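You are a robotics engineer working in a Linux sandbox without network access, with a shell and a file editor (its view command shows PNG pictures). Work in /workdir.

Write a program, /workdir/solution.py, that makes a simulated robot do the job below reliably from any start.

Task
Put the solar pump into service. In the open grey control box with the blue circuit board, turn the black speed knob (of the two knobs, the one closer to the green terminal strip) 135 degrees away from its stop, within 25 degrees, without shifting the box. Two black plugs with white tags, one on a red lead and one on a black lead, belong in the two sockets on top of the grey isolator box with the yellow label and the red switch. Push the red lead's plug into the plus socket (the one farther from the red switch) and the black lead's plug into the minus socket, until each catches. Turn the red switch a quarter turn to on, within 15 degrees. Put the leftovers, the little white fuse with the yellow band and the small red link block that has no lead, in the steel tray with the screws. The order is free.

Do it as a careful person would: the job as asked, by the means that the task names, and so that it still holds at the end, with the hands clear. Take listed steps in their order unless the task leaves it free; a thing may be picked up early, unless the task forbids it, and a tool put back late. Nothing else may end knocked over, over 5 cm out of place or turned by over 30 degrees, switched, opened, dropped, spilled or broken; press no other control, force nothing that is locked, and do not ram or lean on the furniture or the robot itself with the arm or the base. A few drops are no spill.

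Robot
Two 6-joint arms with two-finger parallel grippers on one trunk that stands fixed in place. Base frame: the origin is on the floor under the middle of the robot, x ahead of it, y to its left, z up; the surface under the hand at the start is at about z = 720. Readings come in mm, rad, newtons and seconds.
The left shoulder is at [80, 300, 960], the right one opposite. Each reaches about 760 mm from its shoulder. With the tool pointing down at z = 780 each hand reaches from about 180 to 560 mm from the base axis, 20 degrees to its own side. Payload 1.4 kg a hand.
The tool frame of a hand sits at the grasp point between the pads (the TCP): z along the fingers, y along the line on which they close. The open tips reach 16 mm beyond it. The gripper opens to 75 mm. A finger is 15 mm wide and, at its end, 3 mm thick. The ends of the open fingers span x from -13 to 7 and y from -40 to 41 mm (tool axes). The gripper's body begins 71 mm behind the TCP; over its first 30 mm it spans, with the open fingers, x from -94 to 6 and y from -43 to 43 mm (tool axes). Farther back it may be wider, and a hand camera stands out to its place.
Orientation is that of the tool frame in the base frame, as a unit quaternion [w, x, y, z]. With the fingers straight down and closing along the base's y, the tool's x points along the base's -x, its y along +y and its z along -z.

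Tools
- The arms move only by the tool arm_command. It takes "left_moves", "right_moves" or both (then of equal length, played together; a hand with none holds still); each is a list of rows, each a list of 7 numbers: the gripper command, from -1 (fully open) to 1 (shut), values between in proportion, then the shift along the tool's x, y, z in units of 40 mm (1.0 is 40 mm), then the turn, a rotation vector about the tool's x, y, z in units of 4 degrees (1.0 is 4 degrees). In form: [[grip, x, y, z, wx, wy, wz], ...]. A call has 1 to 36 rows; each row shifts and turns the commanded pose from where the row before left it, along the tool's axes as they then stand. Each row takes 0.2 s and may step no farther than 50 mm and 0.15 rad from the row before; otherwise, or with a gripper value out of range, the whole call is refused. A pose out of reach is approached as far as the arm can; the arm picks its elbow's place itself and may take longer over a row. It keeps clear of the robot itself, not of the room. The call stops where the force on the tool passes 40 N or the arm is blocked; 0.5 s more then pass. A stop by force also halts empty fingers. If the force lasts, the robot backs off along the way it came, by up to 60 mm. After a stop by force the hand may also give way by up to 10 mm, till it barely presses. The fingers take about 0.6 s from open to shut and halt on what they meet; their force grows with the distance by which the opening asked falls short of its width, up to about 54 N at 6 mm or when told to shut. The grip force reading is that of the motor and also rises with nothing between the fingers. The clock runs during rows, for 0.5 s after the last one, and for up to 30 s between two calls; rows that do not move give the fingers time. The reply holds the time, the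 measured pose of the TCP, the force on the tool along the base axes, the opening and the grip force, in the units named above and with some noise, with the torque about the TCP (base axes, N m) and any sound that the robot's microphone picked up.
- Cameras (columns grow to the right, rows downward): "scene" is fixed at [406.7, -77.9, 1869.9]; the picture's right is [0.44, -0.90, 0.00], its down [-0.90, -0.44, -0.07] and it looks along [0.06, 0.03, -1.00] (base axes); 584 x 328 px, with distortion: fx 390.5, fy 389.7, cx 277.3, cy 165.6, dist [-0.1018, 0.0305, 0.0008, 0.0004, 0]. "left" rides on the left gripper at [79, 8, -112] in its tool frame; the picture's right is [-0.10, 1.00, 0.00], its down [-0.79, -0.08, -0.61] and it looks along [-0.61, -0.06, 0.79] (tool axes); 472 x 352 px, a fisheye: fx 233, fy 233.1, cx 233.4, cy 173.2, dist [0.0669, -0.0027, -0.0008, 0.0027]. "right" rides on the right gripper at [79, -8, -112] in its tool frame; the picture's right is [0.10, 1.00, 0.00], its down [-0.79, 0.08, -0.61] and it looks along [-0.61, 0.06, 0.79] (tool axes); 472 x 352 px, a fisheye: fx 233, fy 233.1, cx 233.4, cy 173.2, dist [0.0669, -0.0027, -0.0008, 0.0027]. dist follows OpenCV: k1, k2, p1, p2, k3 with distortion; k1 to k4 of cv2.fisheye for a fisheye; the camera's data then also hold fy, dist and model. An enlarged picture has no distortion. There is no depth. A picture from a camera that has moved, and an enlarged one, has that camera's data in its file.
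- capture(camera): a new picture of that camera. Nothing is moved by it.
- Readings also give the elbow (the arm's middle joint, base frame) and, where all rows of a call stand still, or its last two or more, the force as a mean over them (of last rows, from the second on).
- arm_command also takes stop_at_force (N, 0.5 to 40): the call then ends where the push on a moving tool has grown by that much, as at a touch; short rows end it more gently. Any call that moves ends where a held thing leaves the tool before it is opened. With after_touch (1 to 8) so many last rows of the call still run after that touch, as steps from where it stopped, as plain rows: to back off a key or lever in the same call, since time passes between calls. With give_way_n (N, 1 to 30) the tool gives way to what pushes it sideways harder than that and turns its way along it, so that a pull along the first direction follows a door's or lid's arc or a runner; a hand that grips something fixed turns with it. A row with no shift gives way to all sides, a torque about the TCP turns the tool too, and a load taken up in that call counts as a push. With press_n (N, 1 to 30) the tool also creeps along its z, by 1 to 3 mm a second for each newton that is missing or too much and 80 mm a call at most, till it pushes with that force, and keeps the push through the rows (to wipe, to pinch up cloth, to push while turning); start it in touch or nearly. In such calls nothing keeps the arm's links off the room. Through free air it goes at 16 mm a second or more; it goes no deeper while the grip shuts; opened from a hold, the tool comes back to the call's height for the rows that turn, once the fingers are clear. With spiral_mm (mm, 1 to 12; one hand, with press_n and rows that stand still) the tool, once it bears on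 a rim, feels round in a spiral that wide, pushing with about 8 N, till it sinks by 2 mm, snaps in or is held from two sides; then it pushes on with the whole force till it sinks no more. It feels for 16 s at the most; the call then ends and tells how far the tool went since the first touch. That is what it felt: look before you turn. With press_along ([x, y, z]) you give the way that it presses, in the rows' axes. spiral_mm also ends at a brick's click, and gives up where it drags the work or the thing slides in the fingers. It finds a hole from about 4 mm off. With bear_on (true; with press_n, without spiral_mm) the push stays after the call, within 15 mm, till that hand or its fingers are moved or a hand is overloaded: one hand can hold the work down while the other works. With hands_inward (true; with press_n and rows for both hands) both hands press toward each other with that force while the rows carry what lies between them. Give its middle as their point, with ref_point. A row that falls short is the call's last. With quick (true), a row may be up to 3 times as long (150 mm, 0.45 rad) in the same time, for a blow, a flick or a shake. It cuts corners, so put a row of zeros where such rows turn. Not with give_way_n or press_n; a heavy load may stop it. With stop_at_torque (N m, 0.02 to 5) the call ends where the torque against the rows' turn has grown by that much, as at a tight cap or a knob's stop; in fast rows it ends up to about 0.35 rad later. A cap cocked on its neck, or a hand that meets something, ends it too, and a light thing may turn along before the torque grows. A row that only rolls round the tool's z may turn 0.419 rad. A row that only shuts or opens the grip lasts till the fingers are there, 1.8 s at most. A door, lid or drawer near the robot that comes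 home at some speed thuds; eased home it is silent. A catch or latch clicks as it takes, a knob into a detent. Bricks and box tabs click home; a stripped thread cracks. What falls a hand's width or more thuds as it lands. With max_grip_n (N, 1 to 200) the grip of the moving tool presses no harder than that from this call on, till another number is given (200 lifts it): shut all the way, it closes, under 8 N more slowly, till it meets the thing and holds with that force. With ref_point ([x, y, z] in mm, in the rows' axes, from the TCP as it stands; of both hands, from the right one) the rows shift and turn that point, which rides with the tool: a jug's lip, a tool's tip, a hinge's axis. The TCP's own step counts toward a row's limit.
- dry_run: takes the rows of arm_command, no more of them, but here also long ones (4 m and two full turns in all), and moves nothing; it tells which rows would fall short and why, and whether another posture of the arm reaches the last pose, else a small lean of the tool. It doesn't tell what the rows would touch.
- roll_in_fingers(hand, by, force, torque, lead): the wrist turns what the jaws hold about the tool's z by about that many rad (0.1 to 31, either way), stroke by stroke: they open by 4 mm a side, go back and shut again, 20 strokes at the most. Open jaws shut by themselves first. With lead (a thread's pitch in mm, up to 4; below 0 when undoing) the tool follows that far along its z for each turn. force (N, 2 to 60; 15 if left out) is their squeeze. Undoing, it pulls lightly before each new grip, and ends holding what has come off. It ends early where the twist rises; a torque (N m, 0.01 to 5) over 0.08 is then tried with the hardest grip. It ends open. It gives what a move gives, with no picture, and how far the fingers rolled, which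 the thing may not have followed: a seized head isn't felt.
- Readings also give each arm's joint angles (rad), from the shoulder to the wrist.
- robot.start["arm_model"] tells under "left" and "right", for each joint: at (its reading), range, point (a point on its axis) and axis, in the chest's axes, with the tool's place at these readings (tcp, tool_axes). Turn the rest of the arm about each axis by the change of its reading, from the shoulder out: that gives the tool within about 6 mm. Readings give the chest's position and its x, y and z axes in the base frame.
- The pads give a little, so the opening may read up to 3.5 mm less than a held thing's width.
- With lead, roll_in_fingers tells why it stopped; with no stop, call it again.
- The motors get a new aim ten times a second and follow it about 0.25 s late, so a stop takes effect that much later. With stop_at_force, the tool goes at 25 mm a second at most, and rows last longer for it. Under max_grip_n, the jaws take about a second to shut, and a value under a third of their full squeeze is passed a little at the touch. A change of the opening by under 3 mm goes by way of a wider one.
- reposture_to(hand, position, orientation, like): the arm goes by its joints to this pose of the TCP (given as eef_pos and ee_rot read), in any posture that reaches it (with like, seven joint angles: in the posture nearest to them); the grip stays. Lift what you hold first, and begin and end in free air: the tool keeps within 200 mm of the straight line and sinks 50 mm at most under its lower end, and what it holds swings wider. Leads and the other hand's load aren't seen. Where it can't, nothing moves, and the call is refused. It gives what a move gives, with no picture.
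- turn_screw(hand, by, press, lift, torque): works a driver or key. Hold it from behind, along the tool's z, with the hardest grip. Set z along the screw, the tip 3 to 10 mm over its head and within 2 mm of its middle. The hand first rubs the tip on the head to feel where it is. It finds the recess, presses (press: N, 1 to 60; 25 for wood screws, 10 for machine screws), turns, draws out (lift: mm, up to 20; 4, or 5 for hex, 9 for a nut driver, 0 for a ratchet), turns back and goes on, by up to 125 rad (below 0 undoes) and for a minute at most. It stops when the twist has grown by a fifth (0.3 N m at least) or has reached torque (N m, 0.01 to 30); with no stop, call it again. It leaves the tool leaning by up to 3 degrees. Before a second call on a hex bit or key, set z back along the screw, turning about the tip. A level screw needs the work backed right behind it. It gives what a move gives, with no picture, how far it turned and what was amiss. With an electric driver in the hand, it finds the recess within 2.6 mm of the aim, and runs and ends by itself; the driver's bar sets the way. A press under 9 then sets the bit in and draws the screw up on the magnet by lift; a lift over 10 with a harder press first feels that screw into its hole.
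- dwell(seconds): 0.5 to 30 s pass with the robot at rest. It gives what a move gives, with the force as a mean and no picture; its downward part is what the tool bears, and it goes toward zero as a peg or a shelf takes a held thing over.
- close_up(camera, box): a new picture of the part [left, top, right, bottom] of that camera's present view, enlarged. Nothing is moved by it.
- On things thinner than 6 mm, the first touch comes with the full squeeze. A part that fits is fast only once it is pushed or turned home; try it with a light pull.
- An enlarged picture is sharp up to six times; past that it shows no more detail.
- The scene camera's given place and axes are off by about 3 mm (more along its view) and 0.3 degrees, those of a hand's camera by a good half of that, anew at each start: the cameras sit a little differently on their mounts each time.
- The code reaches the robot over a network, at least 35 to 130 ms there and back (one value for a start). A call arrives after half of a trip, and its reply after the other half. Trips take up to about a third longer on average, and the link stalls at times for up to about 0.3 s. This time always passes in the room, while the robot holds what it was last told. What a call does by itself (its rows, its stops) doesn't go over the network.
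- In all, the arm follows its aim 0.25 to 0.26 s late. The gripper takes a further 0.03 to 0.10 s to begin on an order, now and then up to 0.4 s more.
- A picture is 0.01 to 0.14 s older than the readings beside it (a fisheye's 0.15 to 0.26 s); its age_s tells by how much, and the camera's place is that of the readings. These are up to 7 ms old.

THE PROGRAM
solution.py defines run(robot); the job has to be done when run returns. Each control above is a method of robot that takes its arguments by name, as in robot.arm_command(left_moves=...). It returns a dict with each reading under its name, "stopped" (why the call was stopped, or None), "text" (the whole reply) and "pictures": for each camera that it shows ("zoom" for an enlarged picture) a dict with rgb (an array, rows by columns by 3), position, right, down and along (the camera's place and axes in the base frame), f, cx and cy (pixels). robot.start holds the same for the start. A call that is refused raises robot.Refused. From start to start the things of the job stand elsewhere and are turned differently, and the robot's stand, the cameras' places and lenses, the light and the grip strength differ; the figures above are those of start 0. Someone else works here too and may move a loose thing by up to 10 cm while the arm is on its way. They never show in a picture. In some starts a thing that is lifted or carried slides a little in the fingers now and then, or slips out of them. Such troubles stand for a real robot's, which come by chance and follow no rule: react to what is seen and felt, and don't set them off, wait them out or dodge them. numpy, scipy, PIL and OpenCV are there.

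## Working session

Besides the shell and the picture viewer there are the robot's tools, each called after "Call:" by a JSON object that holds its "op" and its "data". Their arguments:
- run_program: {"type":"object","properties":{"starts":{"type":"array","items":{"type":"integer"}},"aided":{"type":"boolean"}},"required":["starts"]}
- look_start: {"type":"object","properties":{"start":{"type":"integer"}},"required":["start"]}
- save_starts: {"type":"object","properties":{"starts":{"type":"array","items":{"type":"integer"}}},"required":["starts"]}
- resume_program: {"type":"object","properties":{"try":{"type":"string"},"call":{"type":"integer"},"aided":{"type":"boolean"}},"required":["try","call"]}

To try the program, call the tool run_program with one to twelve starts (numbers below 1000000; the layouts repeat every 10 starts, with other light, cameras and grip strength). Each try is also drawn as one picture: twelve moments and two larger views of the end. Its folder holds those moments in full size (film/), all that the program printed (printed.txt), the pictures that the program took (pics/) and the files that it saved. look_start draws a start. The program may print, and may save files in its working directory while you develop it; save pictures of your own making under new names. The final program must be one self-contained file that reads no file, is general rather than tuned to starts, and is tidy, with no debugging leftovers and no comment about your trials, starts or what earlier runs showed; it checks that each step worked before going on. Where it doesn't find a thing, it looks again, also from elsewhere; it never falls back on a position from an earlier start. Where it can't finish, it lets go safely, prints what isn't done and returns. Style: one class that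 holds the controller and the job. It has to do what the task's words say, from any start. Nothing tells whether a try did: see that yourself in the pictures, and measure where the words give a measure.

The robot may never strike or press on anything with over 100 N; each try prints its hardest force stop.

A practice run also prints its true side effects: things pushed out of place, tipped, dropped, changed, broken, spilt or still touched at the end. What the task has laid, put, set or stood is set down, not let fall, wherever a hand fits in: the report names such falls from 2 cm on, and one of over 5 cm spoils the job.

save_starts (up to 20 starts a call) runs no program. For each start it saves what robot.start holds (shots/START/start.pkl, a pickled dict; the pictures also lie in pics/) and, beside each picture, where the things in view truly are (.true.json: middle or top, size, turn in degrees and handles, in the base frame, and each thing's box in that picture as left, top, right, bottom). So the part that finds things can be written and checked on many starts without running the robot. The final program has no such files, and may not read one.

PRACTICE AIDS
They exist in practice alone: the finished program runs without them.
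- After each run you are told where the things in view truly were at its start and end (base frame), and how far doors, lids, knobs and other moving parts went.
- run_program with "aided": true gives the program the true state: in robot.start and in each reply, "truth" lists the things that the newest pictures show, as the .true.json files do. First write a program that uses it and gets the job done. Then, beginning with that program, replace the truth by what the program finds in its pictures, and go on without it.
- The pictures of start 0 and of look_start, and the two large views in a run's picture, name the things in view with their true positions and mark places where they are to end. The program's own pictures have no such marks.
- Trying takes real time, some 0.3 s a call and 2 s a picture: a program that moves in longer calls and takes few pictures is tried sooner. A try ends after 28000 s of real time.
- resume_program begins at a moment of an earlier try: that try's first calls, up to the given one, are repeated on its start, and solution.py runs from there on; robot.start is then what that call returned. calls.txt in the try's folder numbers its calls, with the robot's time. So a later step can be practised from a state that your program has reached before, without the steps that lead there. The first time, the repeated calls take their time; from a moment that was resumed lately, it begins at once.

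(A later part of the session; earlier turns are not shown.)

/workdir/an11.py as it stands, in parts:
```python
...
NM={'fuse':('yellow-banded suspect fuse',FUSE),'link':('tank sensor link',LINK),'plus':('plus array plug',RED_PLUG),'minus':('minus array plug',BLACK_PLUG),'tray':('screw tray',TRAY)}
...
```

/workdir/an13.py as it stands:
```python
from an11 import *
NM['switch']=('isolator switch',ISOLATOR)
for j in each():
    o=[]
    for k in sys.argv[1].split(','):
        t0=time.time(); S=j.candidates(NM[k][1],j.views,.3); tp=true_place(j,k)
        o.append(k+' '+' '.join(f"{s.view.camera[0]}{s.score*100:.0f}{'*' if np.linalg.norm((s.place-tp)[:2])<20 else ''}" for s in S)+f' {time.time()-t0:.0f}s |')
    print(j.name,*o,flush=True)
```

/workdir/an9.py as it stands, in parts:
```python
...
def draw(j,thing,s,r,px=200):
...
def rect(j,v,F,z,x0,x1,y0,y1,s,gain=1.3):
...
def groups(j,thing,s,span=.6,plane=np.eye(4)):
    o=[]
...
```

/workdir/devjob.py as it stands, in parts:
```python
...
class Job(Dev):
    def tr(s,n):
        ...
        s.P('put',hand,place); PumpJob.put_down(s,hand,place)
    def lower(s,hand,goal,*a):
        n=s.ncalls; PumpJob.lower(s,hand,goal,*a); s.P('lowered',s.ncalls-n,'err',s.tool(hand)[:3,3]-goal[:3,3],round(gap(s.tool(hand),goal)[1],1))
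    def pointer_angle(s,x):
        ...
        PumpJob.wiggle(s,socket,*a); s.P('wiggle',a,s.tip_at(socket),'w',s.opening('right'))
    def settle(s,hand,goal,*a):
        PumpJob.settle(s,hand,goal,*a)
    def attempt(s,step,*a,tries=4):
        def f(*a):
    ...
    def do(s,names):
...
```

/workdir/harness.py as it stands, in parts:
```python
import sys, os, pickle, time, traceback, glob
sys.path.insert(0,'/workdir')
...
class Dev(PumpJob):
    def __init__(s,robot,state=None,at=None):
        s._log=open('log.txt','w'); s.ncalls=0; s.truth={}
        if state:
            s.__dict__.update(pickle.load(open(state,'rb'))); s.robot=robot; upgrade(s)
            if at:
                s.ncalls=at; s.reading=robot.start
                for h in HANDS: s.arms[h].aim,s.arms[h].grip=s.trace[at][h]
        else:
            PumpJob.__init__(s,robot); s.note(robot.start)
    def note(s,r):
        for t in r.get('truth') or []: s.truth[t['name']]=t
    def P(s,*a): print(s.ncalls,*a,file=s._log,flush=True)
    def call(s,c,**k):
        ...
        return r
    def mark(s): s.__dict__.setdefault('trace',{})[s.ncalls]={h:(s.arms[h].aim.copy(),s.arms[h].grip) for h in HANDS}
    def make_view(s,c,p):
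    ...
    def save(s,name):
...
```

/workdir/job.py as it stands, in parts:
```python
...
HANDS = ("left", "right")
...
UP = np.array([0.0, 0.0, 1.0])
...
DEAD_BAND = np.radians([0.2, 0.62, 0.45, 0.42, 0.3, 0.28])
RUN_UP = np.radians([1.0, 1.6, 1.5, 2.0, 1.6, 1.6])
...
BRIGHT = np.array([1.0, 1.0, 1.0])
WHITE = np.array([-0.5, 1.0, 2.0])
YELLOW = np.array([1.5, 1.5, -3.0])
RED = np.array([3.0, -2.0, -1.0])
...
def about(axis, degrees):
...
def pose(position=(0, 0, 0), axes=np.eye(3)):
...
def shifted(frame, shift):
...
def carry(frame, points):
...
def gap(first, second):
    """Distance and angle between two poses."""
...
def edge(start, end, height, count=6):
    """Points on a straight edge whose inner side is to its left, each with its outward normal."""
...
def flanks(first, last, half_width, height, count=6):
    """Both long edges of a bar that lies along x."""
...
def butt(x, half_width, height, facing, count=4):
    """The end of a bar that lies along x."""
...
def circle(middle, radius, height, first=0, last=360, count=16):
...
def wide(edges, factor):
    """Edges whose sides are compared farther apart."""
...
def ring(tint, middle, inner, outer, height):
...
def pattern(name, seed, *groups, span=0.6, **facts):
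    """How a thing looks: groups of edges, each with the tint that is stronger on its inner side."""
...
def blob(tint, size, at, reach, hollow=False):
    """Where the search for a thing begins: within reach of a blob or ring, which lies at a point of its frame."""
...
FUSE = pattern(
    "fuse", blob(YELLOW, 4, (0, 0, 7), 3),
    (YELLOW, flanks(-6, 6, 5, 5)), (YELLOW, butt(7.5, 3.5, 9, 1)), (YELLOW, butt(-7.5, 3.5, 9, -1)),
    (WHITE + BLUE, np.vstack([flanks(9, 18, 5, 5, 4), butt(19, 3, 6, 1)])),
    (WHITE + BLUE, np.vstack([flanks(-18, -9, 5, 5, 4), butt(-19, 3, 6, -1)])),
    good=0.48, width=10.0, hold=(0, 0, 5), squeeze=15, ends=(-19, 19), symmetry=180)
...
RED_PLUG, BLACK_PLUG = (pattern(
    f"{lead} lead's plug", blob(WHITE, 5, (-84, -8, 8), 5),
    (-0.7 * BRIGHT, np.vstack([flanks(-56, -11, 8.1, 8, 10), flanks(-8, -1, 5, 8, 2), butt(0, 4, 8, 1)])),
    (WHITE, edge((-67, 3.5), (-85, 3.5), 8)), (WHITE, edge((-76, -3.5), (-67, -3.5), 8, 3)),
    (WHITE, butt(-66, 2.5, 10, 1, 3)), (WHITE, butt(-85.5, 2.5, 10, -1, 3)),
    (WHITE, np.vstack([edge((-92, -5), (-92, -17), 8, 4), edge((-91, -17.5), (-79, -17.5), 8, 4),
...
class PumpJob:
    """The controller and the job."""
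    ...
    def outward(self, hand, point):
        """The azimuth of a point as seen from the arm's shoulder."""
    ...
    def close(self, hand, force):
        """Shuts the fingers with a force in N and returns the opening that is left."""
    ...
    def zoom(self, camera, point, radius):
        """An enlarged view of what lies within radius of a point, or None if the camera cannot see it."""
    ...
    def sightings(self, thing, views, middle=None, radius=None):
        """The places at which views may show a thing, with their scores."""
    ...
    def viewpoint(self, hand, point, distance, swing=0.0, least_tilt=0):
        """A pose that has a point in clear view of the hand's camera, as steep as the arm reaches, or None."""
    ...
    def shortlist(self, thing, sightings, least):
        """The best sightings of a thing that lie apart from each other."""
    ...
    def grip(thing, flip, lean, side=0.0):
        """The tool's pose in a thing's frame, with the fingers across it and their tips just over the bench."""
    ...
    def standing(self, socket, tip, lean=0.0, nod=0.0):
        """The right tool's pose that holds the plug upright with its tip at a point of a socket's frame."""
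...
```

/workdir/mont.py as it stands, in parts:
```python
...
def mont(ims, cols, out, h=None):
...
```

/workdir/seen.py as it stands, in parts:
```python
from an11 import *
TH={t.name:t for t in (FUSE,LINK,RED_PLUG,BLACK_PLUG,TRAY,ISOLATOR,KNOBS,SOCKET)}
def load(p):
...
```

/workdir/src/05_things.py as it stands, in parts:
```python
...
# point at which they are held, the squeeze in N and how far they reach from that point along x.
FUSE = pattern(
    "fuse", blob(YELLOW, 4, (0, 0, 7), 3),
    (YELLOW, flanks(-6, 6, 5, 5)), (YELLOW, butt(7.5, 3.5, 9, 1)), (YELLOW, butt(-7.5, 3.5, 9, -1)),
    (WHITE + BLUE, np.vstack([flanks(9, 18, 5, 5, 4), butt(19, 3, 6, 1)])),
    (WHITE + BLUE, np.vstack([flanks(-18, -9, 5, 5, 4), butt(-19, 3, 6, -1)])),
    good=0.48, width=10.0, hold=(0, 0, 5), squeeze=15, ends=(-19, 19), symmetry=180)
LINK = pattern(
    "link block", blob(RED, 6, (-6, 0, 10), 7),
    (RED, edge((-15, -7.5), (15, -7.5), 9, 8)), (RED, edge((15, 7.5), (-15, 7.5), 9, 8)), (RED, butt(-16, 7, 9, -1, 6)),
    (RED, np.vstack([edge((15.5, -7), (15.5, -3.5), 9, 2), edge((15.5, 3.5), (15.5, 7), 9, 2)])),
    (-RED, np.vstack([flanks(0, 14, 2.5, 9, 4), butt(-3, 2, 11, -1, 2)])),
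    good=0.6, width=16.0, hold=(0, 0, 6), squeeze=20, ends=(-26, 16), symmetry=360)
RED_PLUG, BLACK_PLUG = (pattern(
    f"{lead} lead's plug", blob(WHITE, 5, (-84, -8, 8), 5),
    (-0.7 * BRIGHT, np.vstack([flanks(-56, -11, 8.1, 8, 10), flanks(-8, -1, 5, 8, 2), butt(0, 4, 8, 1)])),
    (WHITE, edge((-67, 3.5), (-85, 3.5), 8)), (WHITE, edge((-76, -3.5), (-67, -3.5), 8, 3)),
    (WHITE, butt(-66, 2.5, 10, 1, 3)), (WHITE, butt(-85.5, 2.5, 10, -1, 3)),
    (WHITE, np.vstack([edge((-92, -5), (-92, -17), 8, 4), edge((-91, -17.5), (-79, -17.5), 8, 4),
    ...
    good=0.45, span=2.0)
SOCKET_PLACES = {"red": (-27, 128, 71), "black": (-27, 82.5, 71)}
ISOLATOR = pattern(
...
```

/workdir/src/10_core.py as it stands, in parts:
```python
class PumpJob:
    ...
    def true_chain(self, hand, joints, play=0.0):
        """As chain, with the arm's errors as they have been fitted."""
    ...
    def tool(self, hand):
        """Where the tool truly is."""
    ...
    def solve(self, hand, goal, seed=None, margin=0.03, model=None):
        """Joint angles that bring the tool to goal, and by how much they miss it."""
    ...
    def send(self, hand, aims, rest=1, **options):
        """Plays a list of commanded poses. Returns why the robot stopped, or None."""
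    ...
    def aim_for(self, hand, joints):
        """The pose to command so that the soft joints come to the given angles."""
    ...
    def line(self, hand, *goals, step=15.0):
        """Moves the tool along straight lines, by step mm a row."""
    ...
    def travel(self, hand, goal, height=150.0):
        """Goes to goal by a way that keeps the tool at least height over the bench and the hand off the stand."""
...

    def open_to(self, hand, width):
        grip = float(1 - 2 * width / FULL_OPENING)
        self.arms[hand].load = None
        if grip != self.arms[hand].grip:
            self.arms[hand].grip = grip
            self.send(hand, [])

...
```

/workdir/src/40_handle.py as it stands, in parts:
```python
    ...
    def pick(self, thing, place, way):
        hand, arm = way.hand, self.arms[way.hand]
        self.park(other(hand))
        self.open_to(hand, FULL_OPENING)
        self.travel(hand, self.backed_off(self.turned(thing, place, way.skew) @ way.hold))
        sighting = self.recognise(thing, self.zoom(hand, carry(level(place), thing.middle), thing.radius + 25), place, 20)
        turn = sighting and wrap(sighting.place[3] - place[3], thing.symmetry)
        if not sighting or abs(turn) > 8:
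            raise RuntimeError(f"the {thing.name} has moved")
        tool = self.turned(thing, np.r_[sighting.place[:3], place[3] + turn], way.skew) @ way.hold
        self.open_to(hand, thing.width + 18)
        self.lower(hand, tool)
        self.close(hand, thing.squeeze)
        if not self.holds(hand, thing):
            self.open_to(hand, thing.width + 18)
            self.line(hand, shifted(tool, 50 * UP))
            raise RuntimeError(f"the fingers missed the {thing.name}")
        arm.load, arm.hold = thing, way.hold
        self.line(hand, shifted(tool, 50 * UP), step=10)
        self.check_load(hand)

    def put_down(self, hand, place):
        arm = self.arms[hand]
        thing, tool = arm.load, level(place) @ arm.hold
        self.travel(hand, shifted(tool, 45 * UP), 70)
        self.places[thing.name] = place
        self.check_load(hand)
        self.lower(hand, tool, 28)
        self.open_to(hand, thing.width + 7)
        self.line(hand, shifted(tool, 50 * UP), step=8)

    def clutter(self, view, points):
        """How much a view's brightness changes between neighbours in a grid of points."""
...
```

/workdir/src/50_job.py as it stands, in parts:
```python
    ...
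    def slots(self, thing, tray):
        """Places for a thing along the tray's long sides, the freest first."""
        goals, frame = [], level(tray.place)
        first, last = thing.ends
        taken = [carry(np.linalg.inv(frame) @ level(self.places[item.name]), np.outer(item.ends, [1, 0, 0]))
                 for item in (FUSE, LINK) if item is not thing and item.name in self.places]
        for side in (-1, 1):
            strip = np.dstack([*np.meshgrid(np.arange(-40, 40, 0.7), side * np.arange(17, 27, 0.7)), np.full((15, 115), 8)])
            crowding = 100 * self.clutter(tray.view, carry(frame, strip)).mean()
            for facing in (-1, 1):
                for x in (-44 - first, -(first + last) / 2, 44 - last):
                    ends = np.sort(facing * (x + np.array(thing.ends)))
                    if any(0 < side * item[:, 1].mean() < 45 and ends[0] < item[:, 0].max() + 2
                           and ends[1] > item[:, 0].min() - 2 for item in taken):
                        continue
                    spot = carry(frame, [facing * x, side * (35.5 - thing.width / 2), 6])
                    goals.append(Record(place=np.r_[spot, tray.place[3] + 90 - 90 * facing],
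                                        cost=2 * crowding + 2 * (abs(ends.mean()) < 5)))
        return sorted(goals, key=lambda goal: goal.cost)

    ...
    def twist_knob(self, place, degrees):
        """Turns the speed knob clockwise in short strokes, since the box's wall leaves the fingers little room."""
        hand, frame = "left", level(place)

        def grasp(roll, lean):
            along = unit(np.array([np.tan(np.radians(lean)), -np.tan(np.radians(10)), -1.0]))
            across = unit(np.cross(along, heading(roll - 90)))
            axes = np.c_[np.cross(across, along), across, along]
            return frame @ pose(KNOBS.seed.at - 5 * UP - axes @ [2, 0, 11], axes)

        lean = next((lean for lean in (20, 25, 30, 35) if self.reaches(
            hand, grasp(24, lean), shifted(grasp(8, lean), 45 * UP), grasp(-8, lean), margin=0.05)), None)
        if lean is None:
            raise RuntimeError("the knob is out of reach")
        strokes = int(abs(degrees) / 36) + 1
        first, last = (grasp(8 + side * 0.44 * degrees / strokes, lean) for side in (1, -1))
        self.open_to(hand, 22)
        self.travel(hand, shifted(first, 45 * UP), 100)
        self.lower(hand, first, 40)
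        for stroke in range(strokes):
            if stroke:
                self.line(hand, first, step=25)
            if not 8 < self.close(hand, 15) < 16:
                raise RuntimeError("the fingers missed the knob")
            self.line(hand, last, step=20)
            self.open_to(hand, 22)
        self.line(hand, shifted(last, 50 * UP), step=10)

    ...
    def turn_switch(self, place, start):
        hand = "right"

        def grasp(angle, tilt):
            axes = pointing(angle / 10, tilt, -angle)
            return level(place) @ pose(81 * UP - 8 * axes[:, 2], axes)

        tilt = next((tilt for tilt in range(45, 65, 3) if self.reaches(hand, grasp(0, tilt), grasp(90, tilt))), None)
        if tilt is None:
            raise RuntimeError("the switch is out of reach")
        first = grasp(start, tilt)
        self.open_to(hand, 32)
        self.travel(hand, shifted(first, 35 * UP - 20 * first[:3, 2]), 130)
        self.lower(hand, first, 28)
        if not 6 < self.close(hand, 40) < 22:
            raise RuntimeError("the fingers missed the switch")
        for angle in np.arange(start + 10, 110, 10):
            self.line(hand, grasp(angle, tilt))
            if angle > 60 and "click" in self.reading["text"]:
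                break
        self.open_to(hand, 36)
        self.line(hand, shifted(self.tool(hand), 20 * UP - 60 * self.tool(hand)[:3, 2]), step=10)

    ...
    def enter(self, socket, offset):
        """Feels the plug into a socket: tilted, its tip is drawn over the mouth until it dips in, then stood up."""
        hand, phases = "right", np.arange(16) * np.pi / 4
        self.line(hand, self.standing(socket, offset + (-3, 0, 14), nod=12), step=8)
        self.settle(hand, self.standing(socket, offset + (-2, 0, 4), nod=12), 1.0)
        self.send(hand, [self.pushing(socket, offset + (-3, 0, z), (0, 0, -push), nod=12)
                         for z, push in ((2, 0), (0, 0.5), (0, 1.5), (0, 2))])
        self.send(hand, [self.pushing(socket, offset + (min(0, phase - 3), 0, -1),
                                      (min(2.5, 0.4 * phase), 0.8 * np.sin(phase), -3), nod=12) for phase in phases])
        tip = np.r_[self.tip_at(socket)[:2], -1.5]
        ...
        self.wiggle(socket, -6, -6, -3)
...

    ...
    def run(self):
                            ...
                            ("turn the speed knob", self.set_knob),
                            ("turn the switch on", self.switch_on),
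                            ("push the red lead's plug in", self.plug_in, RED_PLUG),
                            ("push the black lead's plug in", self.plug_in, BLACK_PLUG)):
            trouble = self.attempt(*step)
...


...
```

View /workdir/v/a.png

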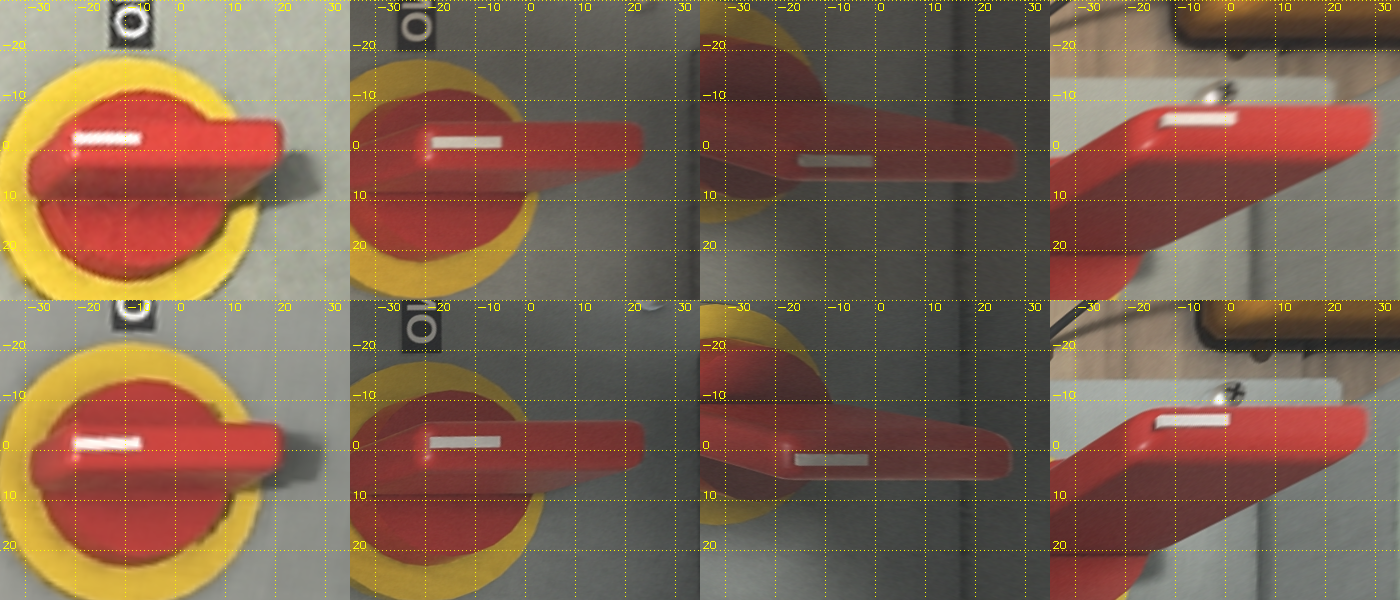

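```bash
cd /workdir && python3 - <<'E'
def sub(f,*pairs):
    s=open(f).read()
    for a,b in zip(pairs[::2],pairs[1::2]):
        assert a in s,a
        s=s.replace(a,b)
    open(f,'w').write(s)
s=open('src/05_things.py').read()
a=s.index('FUSE = '); b=s.index('RED_PLUG, ')
s=s[:a]+'''FUSE = pattern(
    "fuse", blob(YELLOW, 4, (0, 0, 7), 3),
    (YELLOW, edge((-6.5, -5), (6.5, -5), 5)), (YELLOW, edge((6.5, 5), (-6.5, 5), 5)),
    (YELLOW, butt(7.5, 3.5, 9, 1)), (YELLOW, butt(-7.5, 3.5, 9, -1)),
    good=0.7, span=1.0, width=10.0, hold=(0, 0, 5), squeeze=15, ends=(-19, 19), symmetry=180)
LINK = pattern(
    "link block", blob(RED, 6, (-6, 0, 10), 7),
    (RED, edge((-15, -7.5), (14, -7.5), 9, 8)), (RED, edge((14, 7.5), (-15, 7.5), 9, 8)), (RED, butt(-16, 7, 9, -1, 6)),
    (RED, wide(np.vstack([edge((14, -7), (14, -3.5), 11, 2), edge((14, 3.5), (14, 7), 11, 2)]), 3)),
    (-RED, np.vstack([flanks(0, 12, 2.5, 9, 4), butt(-3, 2, 9, -1, 2)])),
    good=0.58, span=1.0, width=16.0, hold=(0, 0, 6), squeeze=20, ends=(-26, 16), symmetry=360)
'''+s[b:]
a=s.index('SOCKET_PLACES = '); b=s.index('KNOBS = ')
s=s[:a]+'''SOCKET_PLACES = {"red": (-25, 125.3, 71), "black": (-25, 79.3, 71)}
ISOLATOR = pattern(
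    "isolator", blob(RED, 13, (0, 0, 72), 10),
    (YELLOW, circle((0, 0), 26.3, 64)), (RED, circle((0, 0), 18, 68)),
    *((-BRIGHT, circle(place[:2], 12.5, 65)) for place in SOCKET_PLACES.values()),
    good=0.5, span=2.0)
SOCKET = pattern("socket", blob(YELLOW, 2, (0, 0, 71), 1), *ring(YELLOW + BRIGHT, (0, 0), 1.5, 2.8, 71), good=0.5)
SWITCH_MARK = pattern(
    "switch's mark", None, (WHITE, edge((10, -1.1), (21, -1.1), 91)), (WHITE, edge((21, 1.1), (10, 1.1), 91)),
    (WHITE, butt(8.5, 0.5, 91, -1)), good=0.5, span=1.0)
'''+s[b:]
open('src/05_things.py','w').write(s)
c=open('src/10_core.py').read()
a=c.index('    def settle('); b=c.index('    def open_to(')
c=c[:a]+'''    def settle(self, hand, goal, senses=1, tolerance=1.2):
        """Brings the tool to goal with a run-up of each joint in a given sense, so that friction acts the same
        way each time, and learns from what is left over how far the joints sag."""
        arm, target = self.arms[hand], self.solve(hand, goal, self.joints(hand))[0]
        for _ in range(4):
            self.send(hand, [self.aim_for(hand, target + senses * (share * (RUN_UP + DEAD_BAND) - RUN_UP))
                             for share in (0, 0, 0.25, 0.5, 0.75, 1)])
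            joints, here = self.joints(hand), self.tool(hand)
            wanted = self.solve(hand, goal @ np.linalg.inv(here) @ self.true_chain(hand, joints)[0], joints)[0]
            arm.sag = np.clip(arm.sag + 0.7 * (wanted - joints), -0.03, 0.03)
            if gap(here, goal)[0] < tolerance:
                break

    def approach(self, hand, goal, offset):
        """Settles at an offset from goal, then goes straight in without turning any joint back."""
        start = shifted(goal, offset)
        self.line(hand, start)
        first, last = (self.solve(hand, tool, self.joints(hand))[0] for tool in (start, goal))
        senses = np.where(last < first, -1, 1)
        self.settle(hand, start, senses)
        count = int(np.linalg.norm(offset) / 6) + 1
        self.send(hand, [self.aim_for(hand, first + (last - first) * (i + 1) / count + senses * DEAD_BAND)
                         for i in range(count)])

'''+c[b:]
open('src/10_core.py','w').write(c)
sub('src/40_handle.py','self.lower(hand, tool)','self.approach(hand, tool, 28 * UP)','self.lower(hand, tool, 28)','self.approach(hand, tool, 28 * UP)',
 'self.open_to(hand, thing.width + 7)','self.open_to(hand, thing.width + 6)')
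sub('src/50_job.py','self.lower(hand, first, 40)','self.approach(hand, first, -50 * first[:3, 2])','self.travel(hand, shifted(first, 45 * UP), 100)','self.travel(hand, shifted(first, -60 * first[:3, 2]))',
 'self.line(hand, shifted(last, 50 * UP), step=10)','self.line(hand, shifted(last, -60 * last[:3, 2]), step=10)','self.open_to(hand, 22)','self.open_to(hand, 23)',
 'shifted(grasp(8, lean), 45 * UP), grasp(-8, lean)','grasp(-8, lean)',
 'self.lower(hand, first, 28)','self.approach(hand, first, 20 * UP - 20 * first[:3, 2])','nod=12), 1.0)','nod=12))',
 '''        for side in (-1, 1):
            strip = np.dstack([*np.meshgrid(np.arange(-40, 40, 0.7), side * np.arange(17, 27, 0.7)), np.full((15, 115), 8)])
            crowding = 100 * self.clutter(tray.view, carry(frame, strip)).mean()
''','''        strip = np.dstack([*np.mgrid[-40:40:115j, 17:27:15j], np.full((115, 15), 8)])
        crowding = {side: self.clutter(tray.view, carry(frame, strip * [1, side, 1])).mean() for side in (-1, 1)}
        for side in (-1, 1):
            narrow = crowding[side] > crowding[-side]
''','''[facing * x, side * (35.5 - thing.width / 2), 6])''','''[facing * x, side * (32.5 + 3 * narrow - thing.width / 2), 7 + 7 * narrow])''',
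 'cost=2 * crowding + 2 * (abs(ends.mean()) < 5)','cost=6 * narrow + 2 * (abs(ends.mean()) < 5)','(-44 - first, -(first + last) / 2, 44 - last)','(-43 - first, -(first + last) / 2, 43 - last)',
 '''                            ("turn the switch on", self.switch_on),
''','','''self.plug_in, BLACK_PLUG)):''','''self.plug_in, BLACK_PLUG),
                            ("turn the switch on", self.switch_on)):''')
sub('devjob.py','def lower(s,hand,goal,*a):','def approach(s,hand,goal,*a):','PumpJob.lower(','PumpJob.approach(')
sub('an13.py','j.candidates(NM[k][1],j.views,.3)','j.shortlist(NM[k][1],j.sightings(NM[k][1],j.views),.3)')
import inspect
open('sub.py','w').write('''def sub(f,*pairs):
    f='/workdir/'+f; s=open(f).read()
    for a,b in zip(pairs[::2],pairs[1::2]):
        assert a in s,a
        s=s.replace(a,b)
    open(f,'w').write(s)
def between(f,a,b,new):
    f='/workdir/'+f; s=open(f).read(); i=s.index(a); k=s.index(b,i) if b else len(s)
    open(f,'w').write(s[:i]+new+s[k:])
''')
E
./build.sh; python3 seen.py runs/020_start10 99,256,291,481,497 ; (python3 an13.py fuse,link > v/o1.txt &  python3 an13.py switch,minus > v/o2.txt; wait); cat v/o1.txt v/o2.txt
```

```text
99 fuse 0.92 [ 299.3 -340.7  719.5   70.6] [94, 94, 90, 92] None
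256 link block 0.89 [214.3 -29.2 719.5  -0.8] [91, 90, 88, 91, 87] None
291 link block 0.89 [213.7 -28.4 719.5  -1. ] [90, 91, 88, 91, 87] None
481 isolator 0.73 [ 668.7 -273.6  719.5    0.5] [82, 62, 87, 91] None
497 isolator 0.74 [ 668.4 -273.3  719.5    0.2] [84, 63, 89, 91] None
10 fuse s85* r66 l60 r53 4s | link s77* l61 r51 l49 6s |
12 fuse l88* l60 r59 s59 4s | link l80* l53 l51 r50 7s |
13 fuse s85* s61 r58 r57 4s | link l80* l47 l47 r44 6s |
14 fuse s85* r64 r52 r52 4s | link r81* r49 s46 s43 5s |
15 fuse s84* r63 r61 s55 4s | link s81* r50 r48 r40 6s |
16 fuse s83* r63 r61 r61 4s | link s76* l58 r48 r48 6s |
17 fuse s85* s66 s61 s60 4s | link s81* r50 r50 l48 6s |
18 fuse s86* s63 r63 s56 4s | link s84* r52 r50 s43 6s |
19 fuse r74* s64 r64 s61 4s | link s78* r53 r49 r48 6s |
10 switch r76* l36 s33 r33 13s | minus l67* r49 l47 l46 8s |
12 switch s88* r33 r31 l31 13s | minus l69* l66 l66 l63 8s |
13 switch s87* l34 r32 r31 11s | minus l66* l63 l60 r60 7s |
14 switch r74* l32 r32 r31 12s | minus s77* l61 l53 s51 7s |
15 switch s81* l32 s32 s31 11s | minus l67 l62 l61 r55 7s |
16 switch s87* r33 r32 l32 11s | minus s66* r48 r45 l45 7s |
17 switch s78* s37 r32 s31 11s | minus l70* l58 r54 l53 7s |
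18 switch s81* r33 r32 l32 11s | minus s70* r50 r50 l47 7s |
19 switch s80* l33 r33 s32 11s | minus l63* l62 l60 l59 7s |
```

```bash
cd /workdir && cat > solution.py <<'E'
import sys; sys.path.insert(0,'/workdir')
from devjob import *
def run(robot):
    j=Job(robot,'/workdir/runs/019_start10/cal.pkl',60); j.tries=1
    j.do('fuse link knob red black switch park')
E
```

```text
(no output)
```

Call:
{"op": "resume_program", "data": {"try": "019_start10", "call": 60, "aided": true}}

```text
start 10: the program ran to its end; ended at 744 s after 344 calls; force stops 0; side effects: none; picture: runs/021_start10/film.png
truly, at the start (base frame, mm): plus array plug middle [419.0, -21.0, 729.0], turned 0.0 degrees; array isolator box middle [680.0, -230.0, 780.0], turned -90.0 degrees; minus array plug middle [451.0, 220.0, 729.0], turned 171.0 degrees; isolator switch middle [665.0, -278.0, 794.0], turned to 0.0 degrees (shut 0.0, open 90.0); yellow-banded suspect fuse middle [216.0, 2.0, 725.0], turned -177.0 degrees; screw tray middle [274.0, -308.0, 728.0], turned 163.0 degrees; tank sensor link middle [214.0, -30.0, 727.0], turned -90.0 degrees; knurled cover screw middle [281.0, -273.0, 728.0], turned -148.0 degrees; knurled cover screw middle [274.0, -295.0, 728.0], turned -148.0 degrees; knurled cover screw middle [268.0, -317.0, 728.0], turned -148.0 degrees; knurled cover screw middle [261.0, -339.0, 728.0], turned -148.0 degrees; battery gland nut middle [509.0, 366.0, 767.0], turned to 0.0 degrees (shut 0.0, open 180.0); solar gland nut middle [502.0, 342.0, 767.0], turned to 0.0 degrees (shut 0.0, open 180.0); pump gland nut middle [492.0, 307.0, 767.0], turned to 0.0 degrees (shut 0.0, open 180.0); black array lead middle [417.0, 582.0, 723.0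]; red array lead middle [440.0, -293.0, 723.0]
truly, at the end (base frame, mm): speed knob middle [592.0, 238.0, 773.0], turned to 30.9 degrees (shut 0.0, open 270.0); plus array plug middle [348.0, -10.0, 728.0], turned 58.0 degrees; array isolator box middle [680.0, -230.0, 780.0], turned -90.0 degrees; minus array plug middle [347.0, -104.0, 729.0], turned 165.0 degrees; isolator switch middle [666.0, -279.0, 794.0], turned to 90.0 degrees (shut 0.0, open 90.0); yellow-banded suspect fuse middle [307.0, -295.0, 729.0], turned 72.0 degrees; screw tray middle [275.0, -309.0, 728.0], turned 164.0 degrees; tank sensor link middle [290.0, -340.0, 731.0], turned 161.0 degrees; knurled cover screw middle [262.0, -339.0, 728.0], turned -148.0 degrees; knurled cover screw middle [268.0, -318.0, 728.0], turned -148.0 degrees; knurled cover screw middle [275.0, -295.0, 728.0], turned -148.0 degrees; knurled cover screw middle [281.0, -273.0, 728.0], turned -148.0 degrees; black array lead middle [380.0, 262.0, 725.0]; battery gland nut middle [509.0, 366.0, 767.0], turned to 0.0 degrees (shut 0.0, open 180.0); solar gland nut middle [502.0, 342.0, 767.0], turned to 0.0 degrees (shut 0.0, open 180.0); sealed battery No. 1 middle [480.0, -700.0, 770.0], turned -86.0 degrees
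truly, parts that move: isolator switch turns from 0 (shut) to 90 (open) degrees: 0 at the start, 0 to 90 on the way, 90 at the end; battery gland nut turns from 0 (shut) to 180 (open) degrees: 0 at the start, 0 to 0 on the way, 0 at the end; solar gland nut turns from 0 (shut) to 180 (open) degrees: 0 at the start, 0 to 0 on the way, 0 at the end; pump gland nut turns from 0 (shut) to 180 (open) degrees: 0 at the start, 0 to 0 on the way, 0 at the end; speed knob turns from 0 (shut) to 270 (open) degrees: 0 at the start, 0 to 33.3 on the way, 30.9 at the end; sensor gland nut turns from 0 (shut) to 180 (open) degrees: 0 at the start, 0 to 0 on the way, 0 at the end; tank test switch turns from -20 (shut) to 20 (open) degrees: -20 at the start, -20 to -20 on the way, -20 at the end; timer knob turns from 0 (shut) to 270 (open) degrees: 0 at the start, 0 to 0 on the way, 0 at the end
```

```bash
cd /workdir; R=$(ls -d runs/* | tail -1); grep -v saved $R/log.txt | cut -c1-150 | head -120
```

```text
64 see tray r 0.81 [ 275.  -305.9 -106.7] | c=[274, -308, 728] y=163 t=0
68 see fuse r 0.92 [213.5   5.3   2.6] | c=[216, 2, 725] y=-177 t=0
68 pick fuse right [-0.5, 0.0, -0.87] 0
73 see fuse r 0.93 [215.8   4.8   0.4] | c=[216, 2, 725] y=-177 t=0
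79 lowered 5 err [-1.1 -0.4  2.2] 0.4
81 picked w 9.5
85 see tray r 0.81 [ 275.3 -306.9   71.9] | c=[274, -308, 728] y=163 t=0
85 put right [ 308.9 -292.6  726.5  251.9]
90 lowered 4 err [0.4 0.  0.6] 0.2
97 see tray r 0.81 [ 274.7 -305.3   73.6] | c=[274, -308, 728] y=163 t=0
101 see fuse r 0.87 [ 310.  -291.7 -108.7] | c=[307, -295, 729] y=72 t=9
101 == clear_away fuse ok 112s t=167
105 see tray r 0.82 [ 275.  -306.6   72.4] | c=[274, -308, 728] y=163 t=0
109 see link block r 0.89 [213.5 -28.8  -0.9] | c=[214, -30, 727] y=-90 t=90
109 pick link block right [-0.5, 0.0, -0.87] 0
114 see link block r 0.90 [216.  -28.4   0.6] | c=[214, -30, 727] y=-90 t=90
120 lowered 5 err [-0.4 -0.5  1.9] 0.2
122 picked w 15.1
126 see tray r 0.78 [ 276.  -306.5   71.5] | c=[274, -308, 728] y=163 t=0
126 put right [ 290.7 -339.9  726.5  251.5]
130 lowered 3 err [ 0.3 -0.6  0.7] 0.5
137 see tray r 0.81 [ 275.9 -306.3   73.1] | c=[275, -309, 728] y=164 t=0
141 see link block r 0.88 [ 291.  -338.8  251.8] | c=[290, -340, 731] y=161 t=90
141 == clear_away link block ok 82s t=239
146 see knobs l 0.89 [593.5 240.9 -10.4] | c=[592, 239, 773] n=0
146 pointer 158
153 lowered 4 err [-0.8 -0.1 -0.8] 0.2
158 TROUBLE set_knob RuntimeError('the fingers missed the knob')
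160 == set_knob  the fingers missed the knob 71s t=294
165 see isolator r 0.73 [ 668.6 -273.7    0.4] | c=[665, -278, 794] n=0
169 see socket r 0.86 [ 646.6 -147.1  -45.2] | None
173 see socket r 0.87 [ 646.3 -195.5  134.6] | None
176 see red lead's plug r 0.78 [417.5  29.5  90.1] | c=[419, -21, 729] y=0 t=90
176 pick red lead's plug right [0.37, -0.0, -0.93] 12
180 see red lead's plug r 0.78 [417.3  24.9  90. ] | c=[419, -21, 729] y=0 t=90
185 lowered 4 err [-0.7 -0.3  0.3] 0.3
187 picked w 16.0
203 wiggle (-6, -6, -3) [ 4.3 -3.5  0. ] w 16.0
204 wiggle (0, 3, 0) [ 9.  -3.6  8.7] w 16.0
214 wiggle (-6, -6, -3) [ 5.3 -3.1  0.1] w 16.0
215 wiggle (0, 3, 0) [11.9 -3.7  9.8] w 16.0
226 wiggle (-6, -6, -3) [ 6.2 -3.2 -0.1] w 16.0
227 wiggle (0, 3, 0) [11.7 -3.8  9.6] w 16.0
237 wiggle (-6, -6, -3) [ 5.3 -3.3  0.6] w 16.0
238 wiggle (0, 3, 0) [ 8.5 -3.2  6.5] w 16.0
239 TROUBLE plug_in RuntimeError("the red lead's plug did not catch")
244 put right [344.4  31.5 719.5 100. ]
251 lowered 5 err [-0.9  0.4  1.3] 0.3
255 == plug_in red lead's plug the red lead's plug did not catch 449s t=523
260 see black lead's plug l 0.76 [449.2 178.6 -97.9] | c=[451, 220, 729] y=171 t=90
261 pick black lead's plug left [0.17, 0.0, -0.98] 0
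265 see black lead's plug l 0.73 [447.6 175.6 -97.9] | c=[451, 220, 729] y=171 t=90
271 lowered 5 err [-1.5 -0.8  0. ] 0.1
273 picked w 15.1
273 put left [ 344.4 -151.5  719.5  260. ]
280 lowered 5 err [ 0.3 -0.1  3.4] 0.5
289 see black lead's plug r NONE near [ 344.4 -151.5] | c=[347, -104, 729] y=165 t=85
295 see black lead's plug r NONE near [ 343.6 -147.8] | c=[347, -104, 729] y=165 t=85
313 see black lead's plug r NONE near [ 347.6 -149.5] | c=[347, -104, 729] y=165 t=85
319 see black lead's plug r NONE near [ 340.2 -145.7] | c=[347, -104, 729] y=165 t=85
325 see black lead's plug r NONE near [ 348.1 -146.7] | c=[347, -104, 729] y=165 t=85
331 see black lead's plug r NONE near [ 340.8 -147.6] | c=[347, -104, 729] y=165 t=85
337 see black lead's plug r NONE near [ 336.7 -145.7] | c=[347, -104, 729] y=165 t=85
374 TROUBLE plug_in RuntimeError("the black lead's plug was not found")
376 == plug_in black lead's plug the black lead's plug was not found 218s t=692
381 see isolator r 0.74 [ 668.4 -273.7    0.4] | c=[665, -278, 794] n=0
381 switch -1
387 lowered 4 err [ 0.   0.3 -0.8] 0.4
397   >> arm_command heard: click
403 see isolator r 0.67 [ 668.  -276.5   -0.1] | c=[666, -279, 794] n=90
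403 switch 89
403 == switch_on  ok 53s t=740
404 == park  ok 4s t=744
```

```bash
cd /workdir && sed -n '90,100p' runs/021_start10/calls.txt | cut -c1-150; python3 - <<'E'
from seen import *
j=load('runs/021_start10')
V=[v for v in j.allviews if 188<v.call<240]; print([(v.call,v.camera) for v in V])
ims=[v.picture['rgb'][...,::-1] for v in V[:2]]
for n,v,pl,r,c in j.seen:
    if c in (260,289,295): ims.append(v.picture['rgb'][...,::-1])
    if c in (289,295):
        s=j.fit(BLACK_PLUG,v,pl,[8,8,0,10],BLACK_PLUG.middle,2000); print(s.score,s.place,groups(j,BLACK_PLUG,s))
ims.append(draw(j,BLACK_PLUG,s,60,352))
mont(ims,3,'v/a.png')
E
```

```text
90 150.7 s arm_command
91 151.7 s arm_command
92 153.9 s arm_command
93 155.1 s arm_command
94 156.7 s arm_command
95 161.9 s arm_command
96 163.0 s dwell
97 163.1 s close_up
98 164.6 s arm_command
99 165.6 s arm_command
100 166.6 s dwell
[(194, 'left'), (208, 'left'), (219, 'left'), (231, 'left')]
0.46502371145028604 [ 342.4 -145.9  719.5  257.4] [45, 93, 79, 94, 72, 13]
0.44952376119029436 [ 342.4 -145.4  719.5 -102.3] [45, 93, 84, 93, 75, 7]
```

View /workdir/v/a.png

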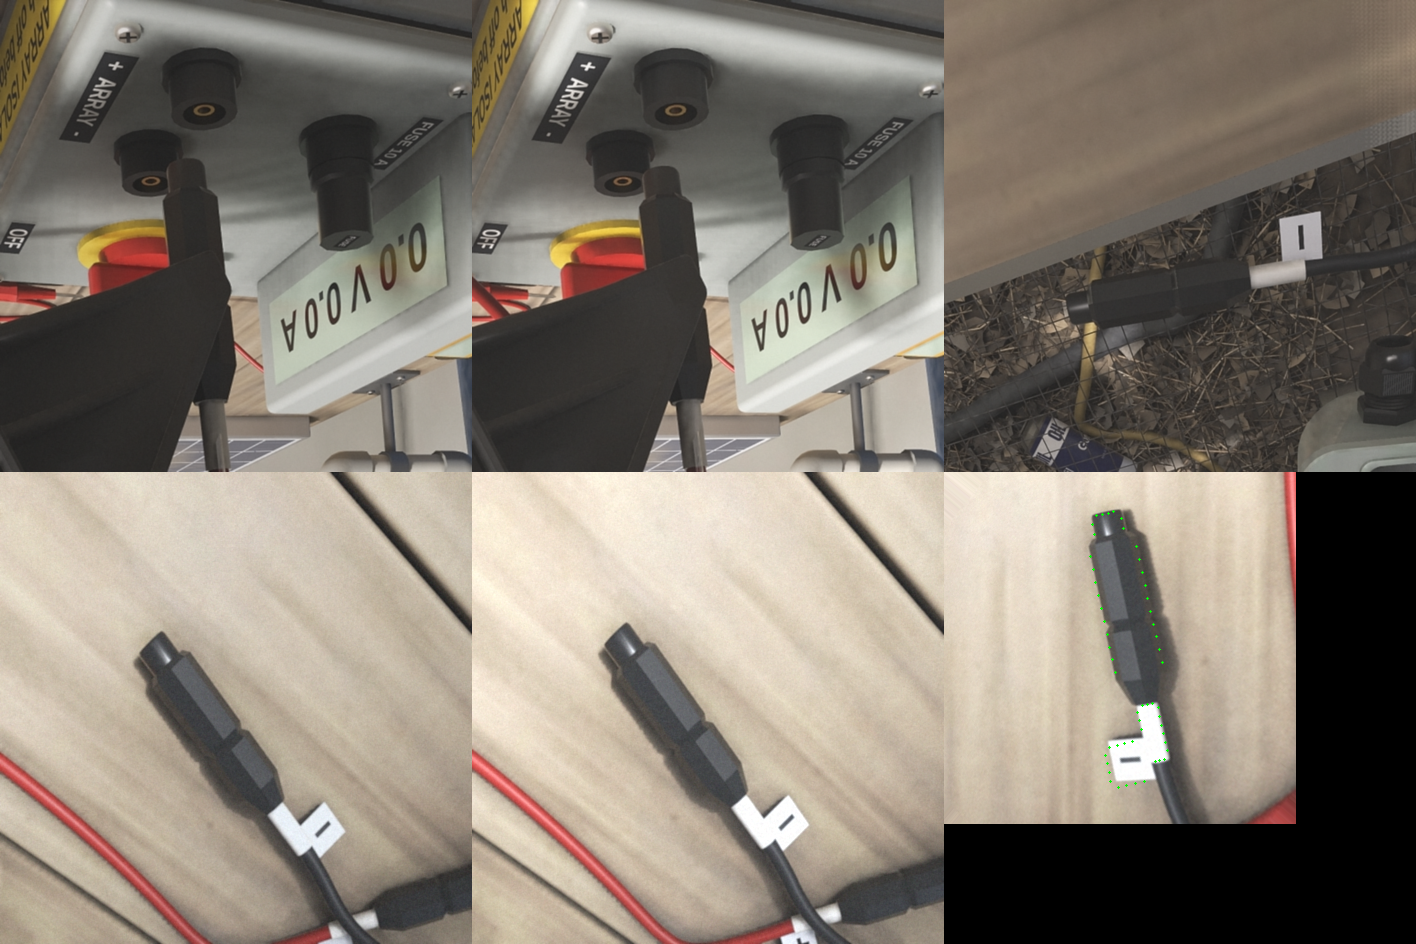

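```bash
cd /workdir && python3 - <<'E'
from sub import *
sub('harness.py',"{h:(s.arms[h].aim.copy(),s.arms[h].grip) for h in HANDS}","{'more':copy.deepcopy(({h:{k:getattr(s.arms[h],k) for k in ('sag','hold','parked')} for h in HANDS},{h:s.arms[h].load and s.arms[h].load.name for h in HANDS},s.places,s.sockets,s.knob_stop)),**{h:(s.arms[h].aim.copy(),s.arms[h].grip) for h in HANDS}}",
"import sys, os,","import copy, sys, os,",
"                for h in HANDS: s.arms[h].aim,s.arms[h].grip=s.trace[at][h]\n","""                for h in HANDS: s.arms[h].aim,s.arms[h].grip=s.trace[at][h]
                if 'more' in s.trace[at]:
                    A,L,s.places,s.sockets,s.knob_stop=s.trace[at]['more']
                    for h in HANDS: s.arms[h].__dict__.update(A[h]); s.arms[h].load={t.name:t for t in (FUSE,LINK,RED_PLUG,BLACK_PLUG)}.get(L[h])
                s.seen=[x for x in s.__dict__.get('seen',[]) if x[4]<=at]; s.allviews=[]
""")
sub('devjob.py',"    def settle(s,hand,goal,*a):\n        PumpJob.settle(s,hand,goal,*a)\n","    def close(s,hand,f):\n        w=PumpJob.close(s,hand,f); s.P('closed',w); return w\n")
E
cat > solution.py <<'E'
import sys; sys.path.insert(0,'/workdir')
from devjob import *
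def run(robot):
    j=Job(robot,'/workdir/runs/021_start10/c255.pkl',187); a=j.arms['right']; a.load=RED_PLUG; a.hold=j.grip(RED_PLUG,180,-22); a.parked=False; j.arms['left'].parked=True
    j.G=[]
    S=j.sockets['red']
    j.travel('right',j.standing(S,(-90,0,40)),110)
    for k in ('red','black'):
        S=j.sockets[k]; p=S[:3,3]+25*UP
        g=j.viewpoint('left',p,320,-52-j.outward('left',p),55); j.travel('left',g,200)
        for z in (42,25):
            j.line('right',j.standing(S,(0,0,z)))
            j.G.append((k,z,j.zoom('left',S[:3,3]+50*UP,68),j.zoom('right',S[:3,3]+20*UP,38),j.tool('right'),j.tr("red lead's plug")))
        j.line('right',j.standing(S,(0,0,42)))
    j.save('g')
E
```

```text
(no output)
```

Call:
{"op": "resume_program", "data": {"try": "021_start10", "call": 187, "aided": true}}

```text
start 10: the program ran to its end; ended at 387 s after 26 calls; force stops 0; side effects: plug plus is still touched; picture: runs/022_start10/film.png
truly, at the start (base frame, mm): plus array plug middle [419.0, -21.0, 729.0], turned 0.0 degrees; array isolator box middle [680.0, -230.0, 780.0], turned -90.0 degrees; minus array plug middle [451.0, 220.0, 729.0], turned 171.0 degrees; isolator switch middle [665.0, -278.0, 794.0], turned to 0.0 degrees (shut 0.0, open 90.0); yellow-banded suspect fuse middle [216.0, 2.0, 725.0], turned -177.0 degrees; screw tray middle [274.0, -308.0, 728.0], turned 163.0 degrees; tank sensor link middle [214.0, -30.0, 727.0], turned -90.0 degrees; knurled cover screw middle [281.0, -273.0, 728.0], turned -148.0 degrees; knurled cover screw middle [274.0, -295.0, 728.0], turned -148.0 degrees; knurled cover screw middle [268.0, -317.0, 728.0], turned -148.0 degrees; knurled cover screw middle [261.0,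 -339.0, 728.0], turned -148.0 degrees; battery gland nut middle [509.0, 366.0, 767.0], turned to 0.0 degrees (shut 0.0, open 180.0); solar gland nut middle [502.0, 342.0, 767.0], turned to 0.0 degrees (shut 0.0, open 180.0); pump gland nut middle [492.0, 307.0, 767.0], turned to 0.0 degrees (shut 0.0, open 180.0); black array lead middle [417.0, 582.0, 723.0]; red array lead middle [440.0, -293.0, 723.0]
truly, at the end (base frame, mm): speed knob middle [592.0, 238.0, 773.0], turned to 30.9 degrees (shut 0.0, open 270.0); plus array plug middle [631.0, -193.0, 866.0], turned 104.0 degrees; array isolator box middle [680.0, -230.0, 780.0], turned -90.0 degrees; minus array plug middle [451.0, 220.0, 729.0], turned 171.0 degrees; isolator switch middle [665.0, -278.0, 794.0], turned to 0.0 degrees (shut 0.0, open 90.0); screw tray middle [275.0, -309.0, 728.0], turned 164.0 degrees; tank sensor link middle [290.0, -340.0, 731.0], turned 161.0 degrees; fuse carrier middle [698.0, -175.0, 799.0], turned -90.0 degrees; red array lead middle [573.0, -295.0, 785.0]; terminal screwdriver middle [547.0, -187.0, 732.0], turned 2.0 degrees; black test lead middle [655.0, -396.0, 727.0]; ballpoint pen middle [621.0, 88.0, 733.0], turned -88.0 degrees; black test probe middle [642.0, -448.0, 726.0], turned -90.0 degrees; control box cover middle [684.0, 78.0, 731.0], turned -101.0 degrees; spare cartridge fuse middle [859.0, -320.0, 725.0], turned -98.0 degrees; red test probe middle [642.0, -492.0, 726.0], turned -90.0 degrees
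truly, parts that move: isolator switch turns from 0 (shut) to 90 (open) degrees: 0 at the start, 0 to 0 on the way, 0 at the end; battery gland nut turns from 0 (shut) to 180 (open) degrees: 0 at the start, 0 to 0 on the way, 0 at the end; solar gland nut turns from 0 (shut) to 180 (open) degrees: 0 at the start, 0 to 0 on the way, 0 at the end; pump gland nut turns from 0 (shut) to 180 (open) degrees: 0 at the start, 0 to 0 on the way, 0 at the end; speed knob turns from 0 (shut) to 270 (open) degrees: 0 at the start, 0 to 33.3 on the way, 30.9 at the end; sensor gland nut turns from 0 (shut) to 180 (open) degrees: 0 at the start, 0 to 0 on the way, 0 at the end; timer knob turns from 0 (shut) to 270 (open) degrees: 0 at the start, 0 to 0 on the way, 0 at the end
```

```bash
cd /workdir && python3 - <<'E'
from seen import *
j=load(last()); ims=[]
for k,z,L,R,T,tr in j.G:
    S=j.sockets[k]; print(k,z,tr,(np.linalg.inv(S)@T@np.linalg.inv(j.arms['right'].hold))[:3,3])
    ims.append(rect(j,L,S@pose(axes=about('x',-90)),0,-40,40,-125,20,.3,1.6))
for k,z,L,R,T,tr in j.G:
    S=j.sockets[k]
    ims.append(rect(j,R,S@pose(axes=about('z',-90)@about('x',-90)),0,-40,40,-70,20,.3,1.6))
mont(ims,4,'v/a.png')
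E
```

```text
red 42 c=[633, -145, 872] y=109 t=2 [-1.9  0.9 39.3]
red 25 c=[632, -147, 854] y=109 t=2 [-2.7 -0.5 21.4]
black 42 c=[632, -194, 868] y=104 t=2 [-3.2  0.1 35.2]
black 25 c=[633, -193, 858] y=104 t=1 [-1.   1.2 25.2]
```

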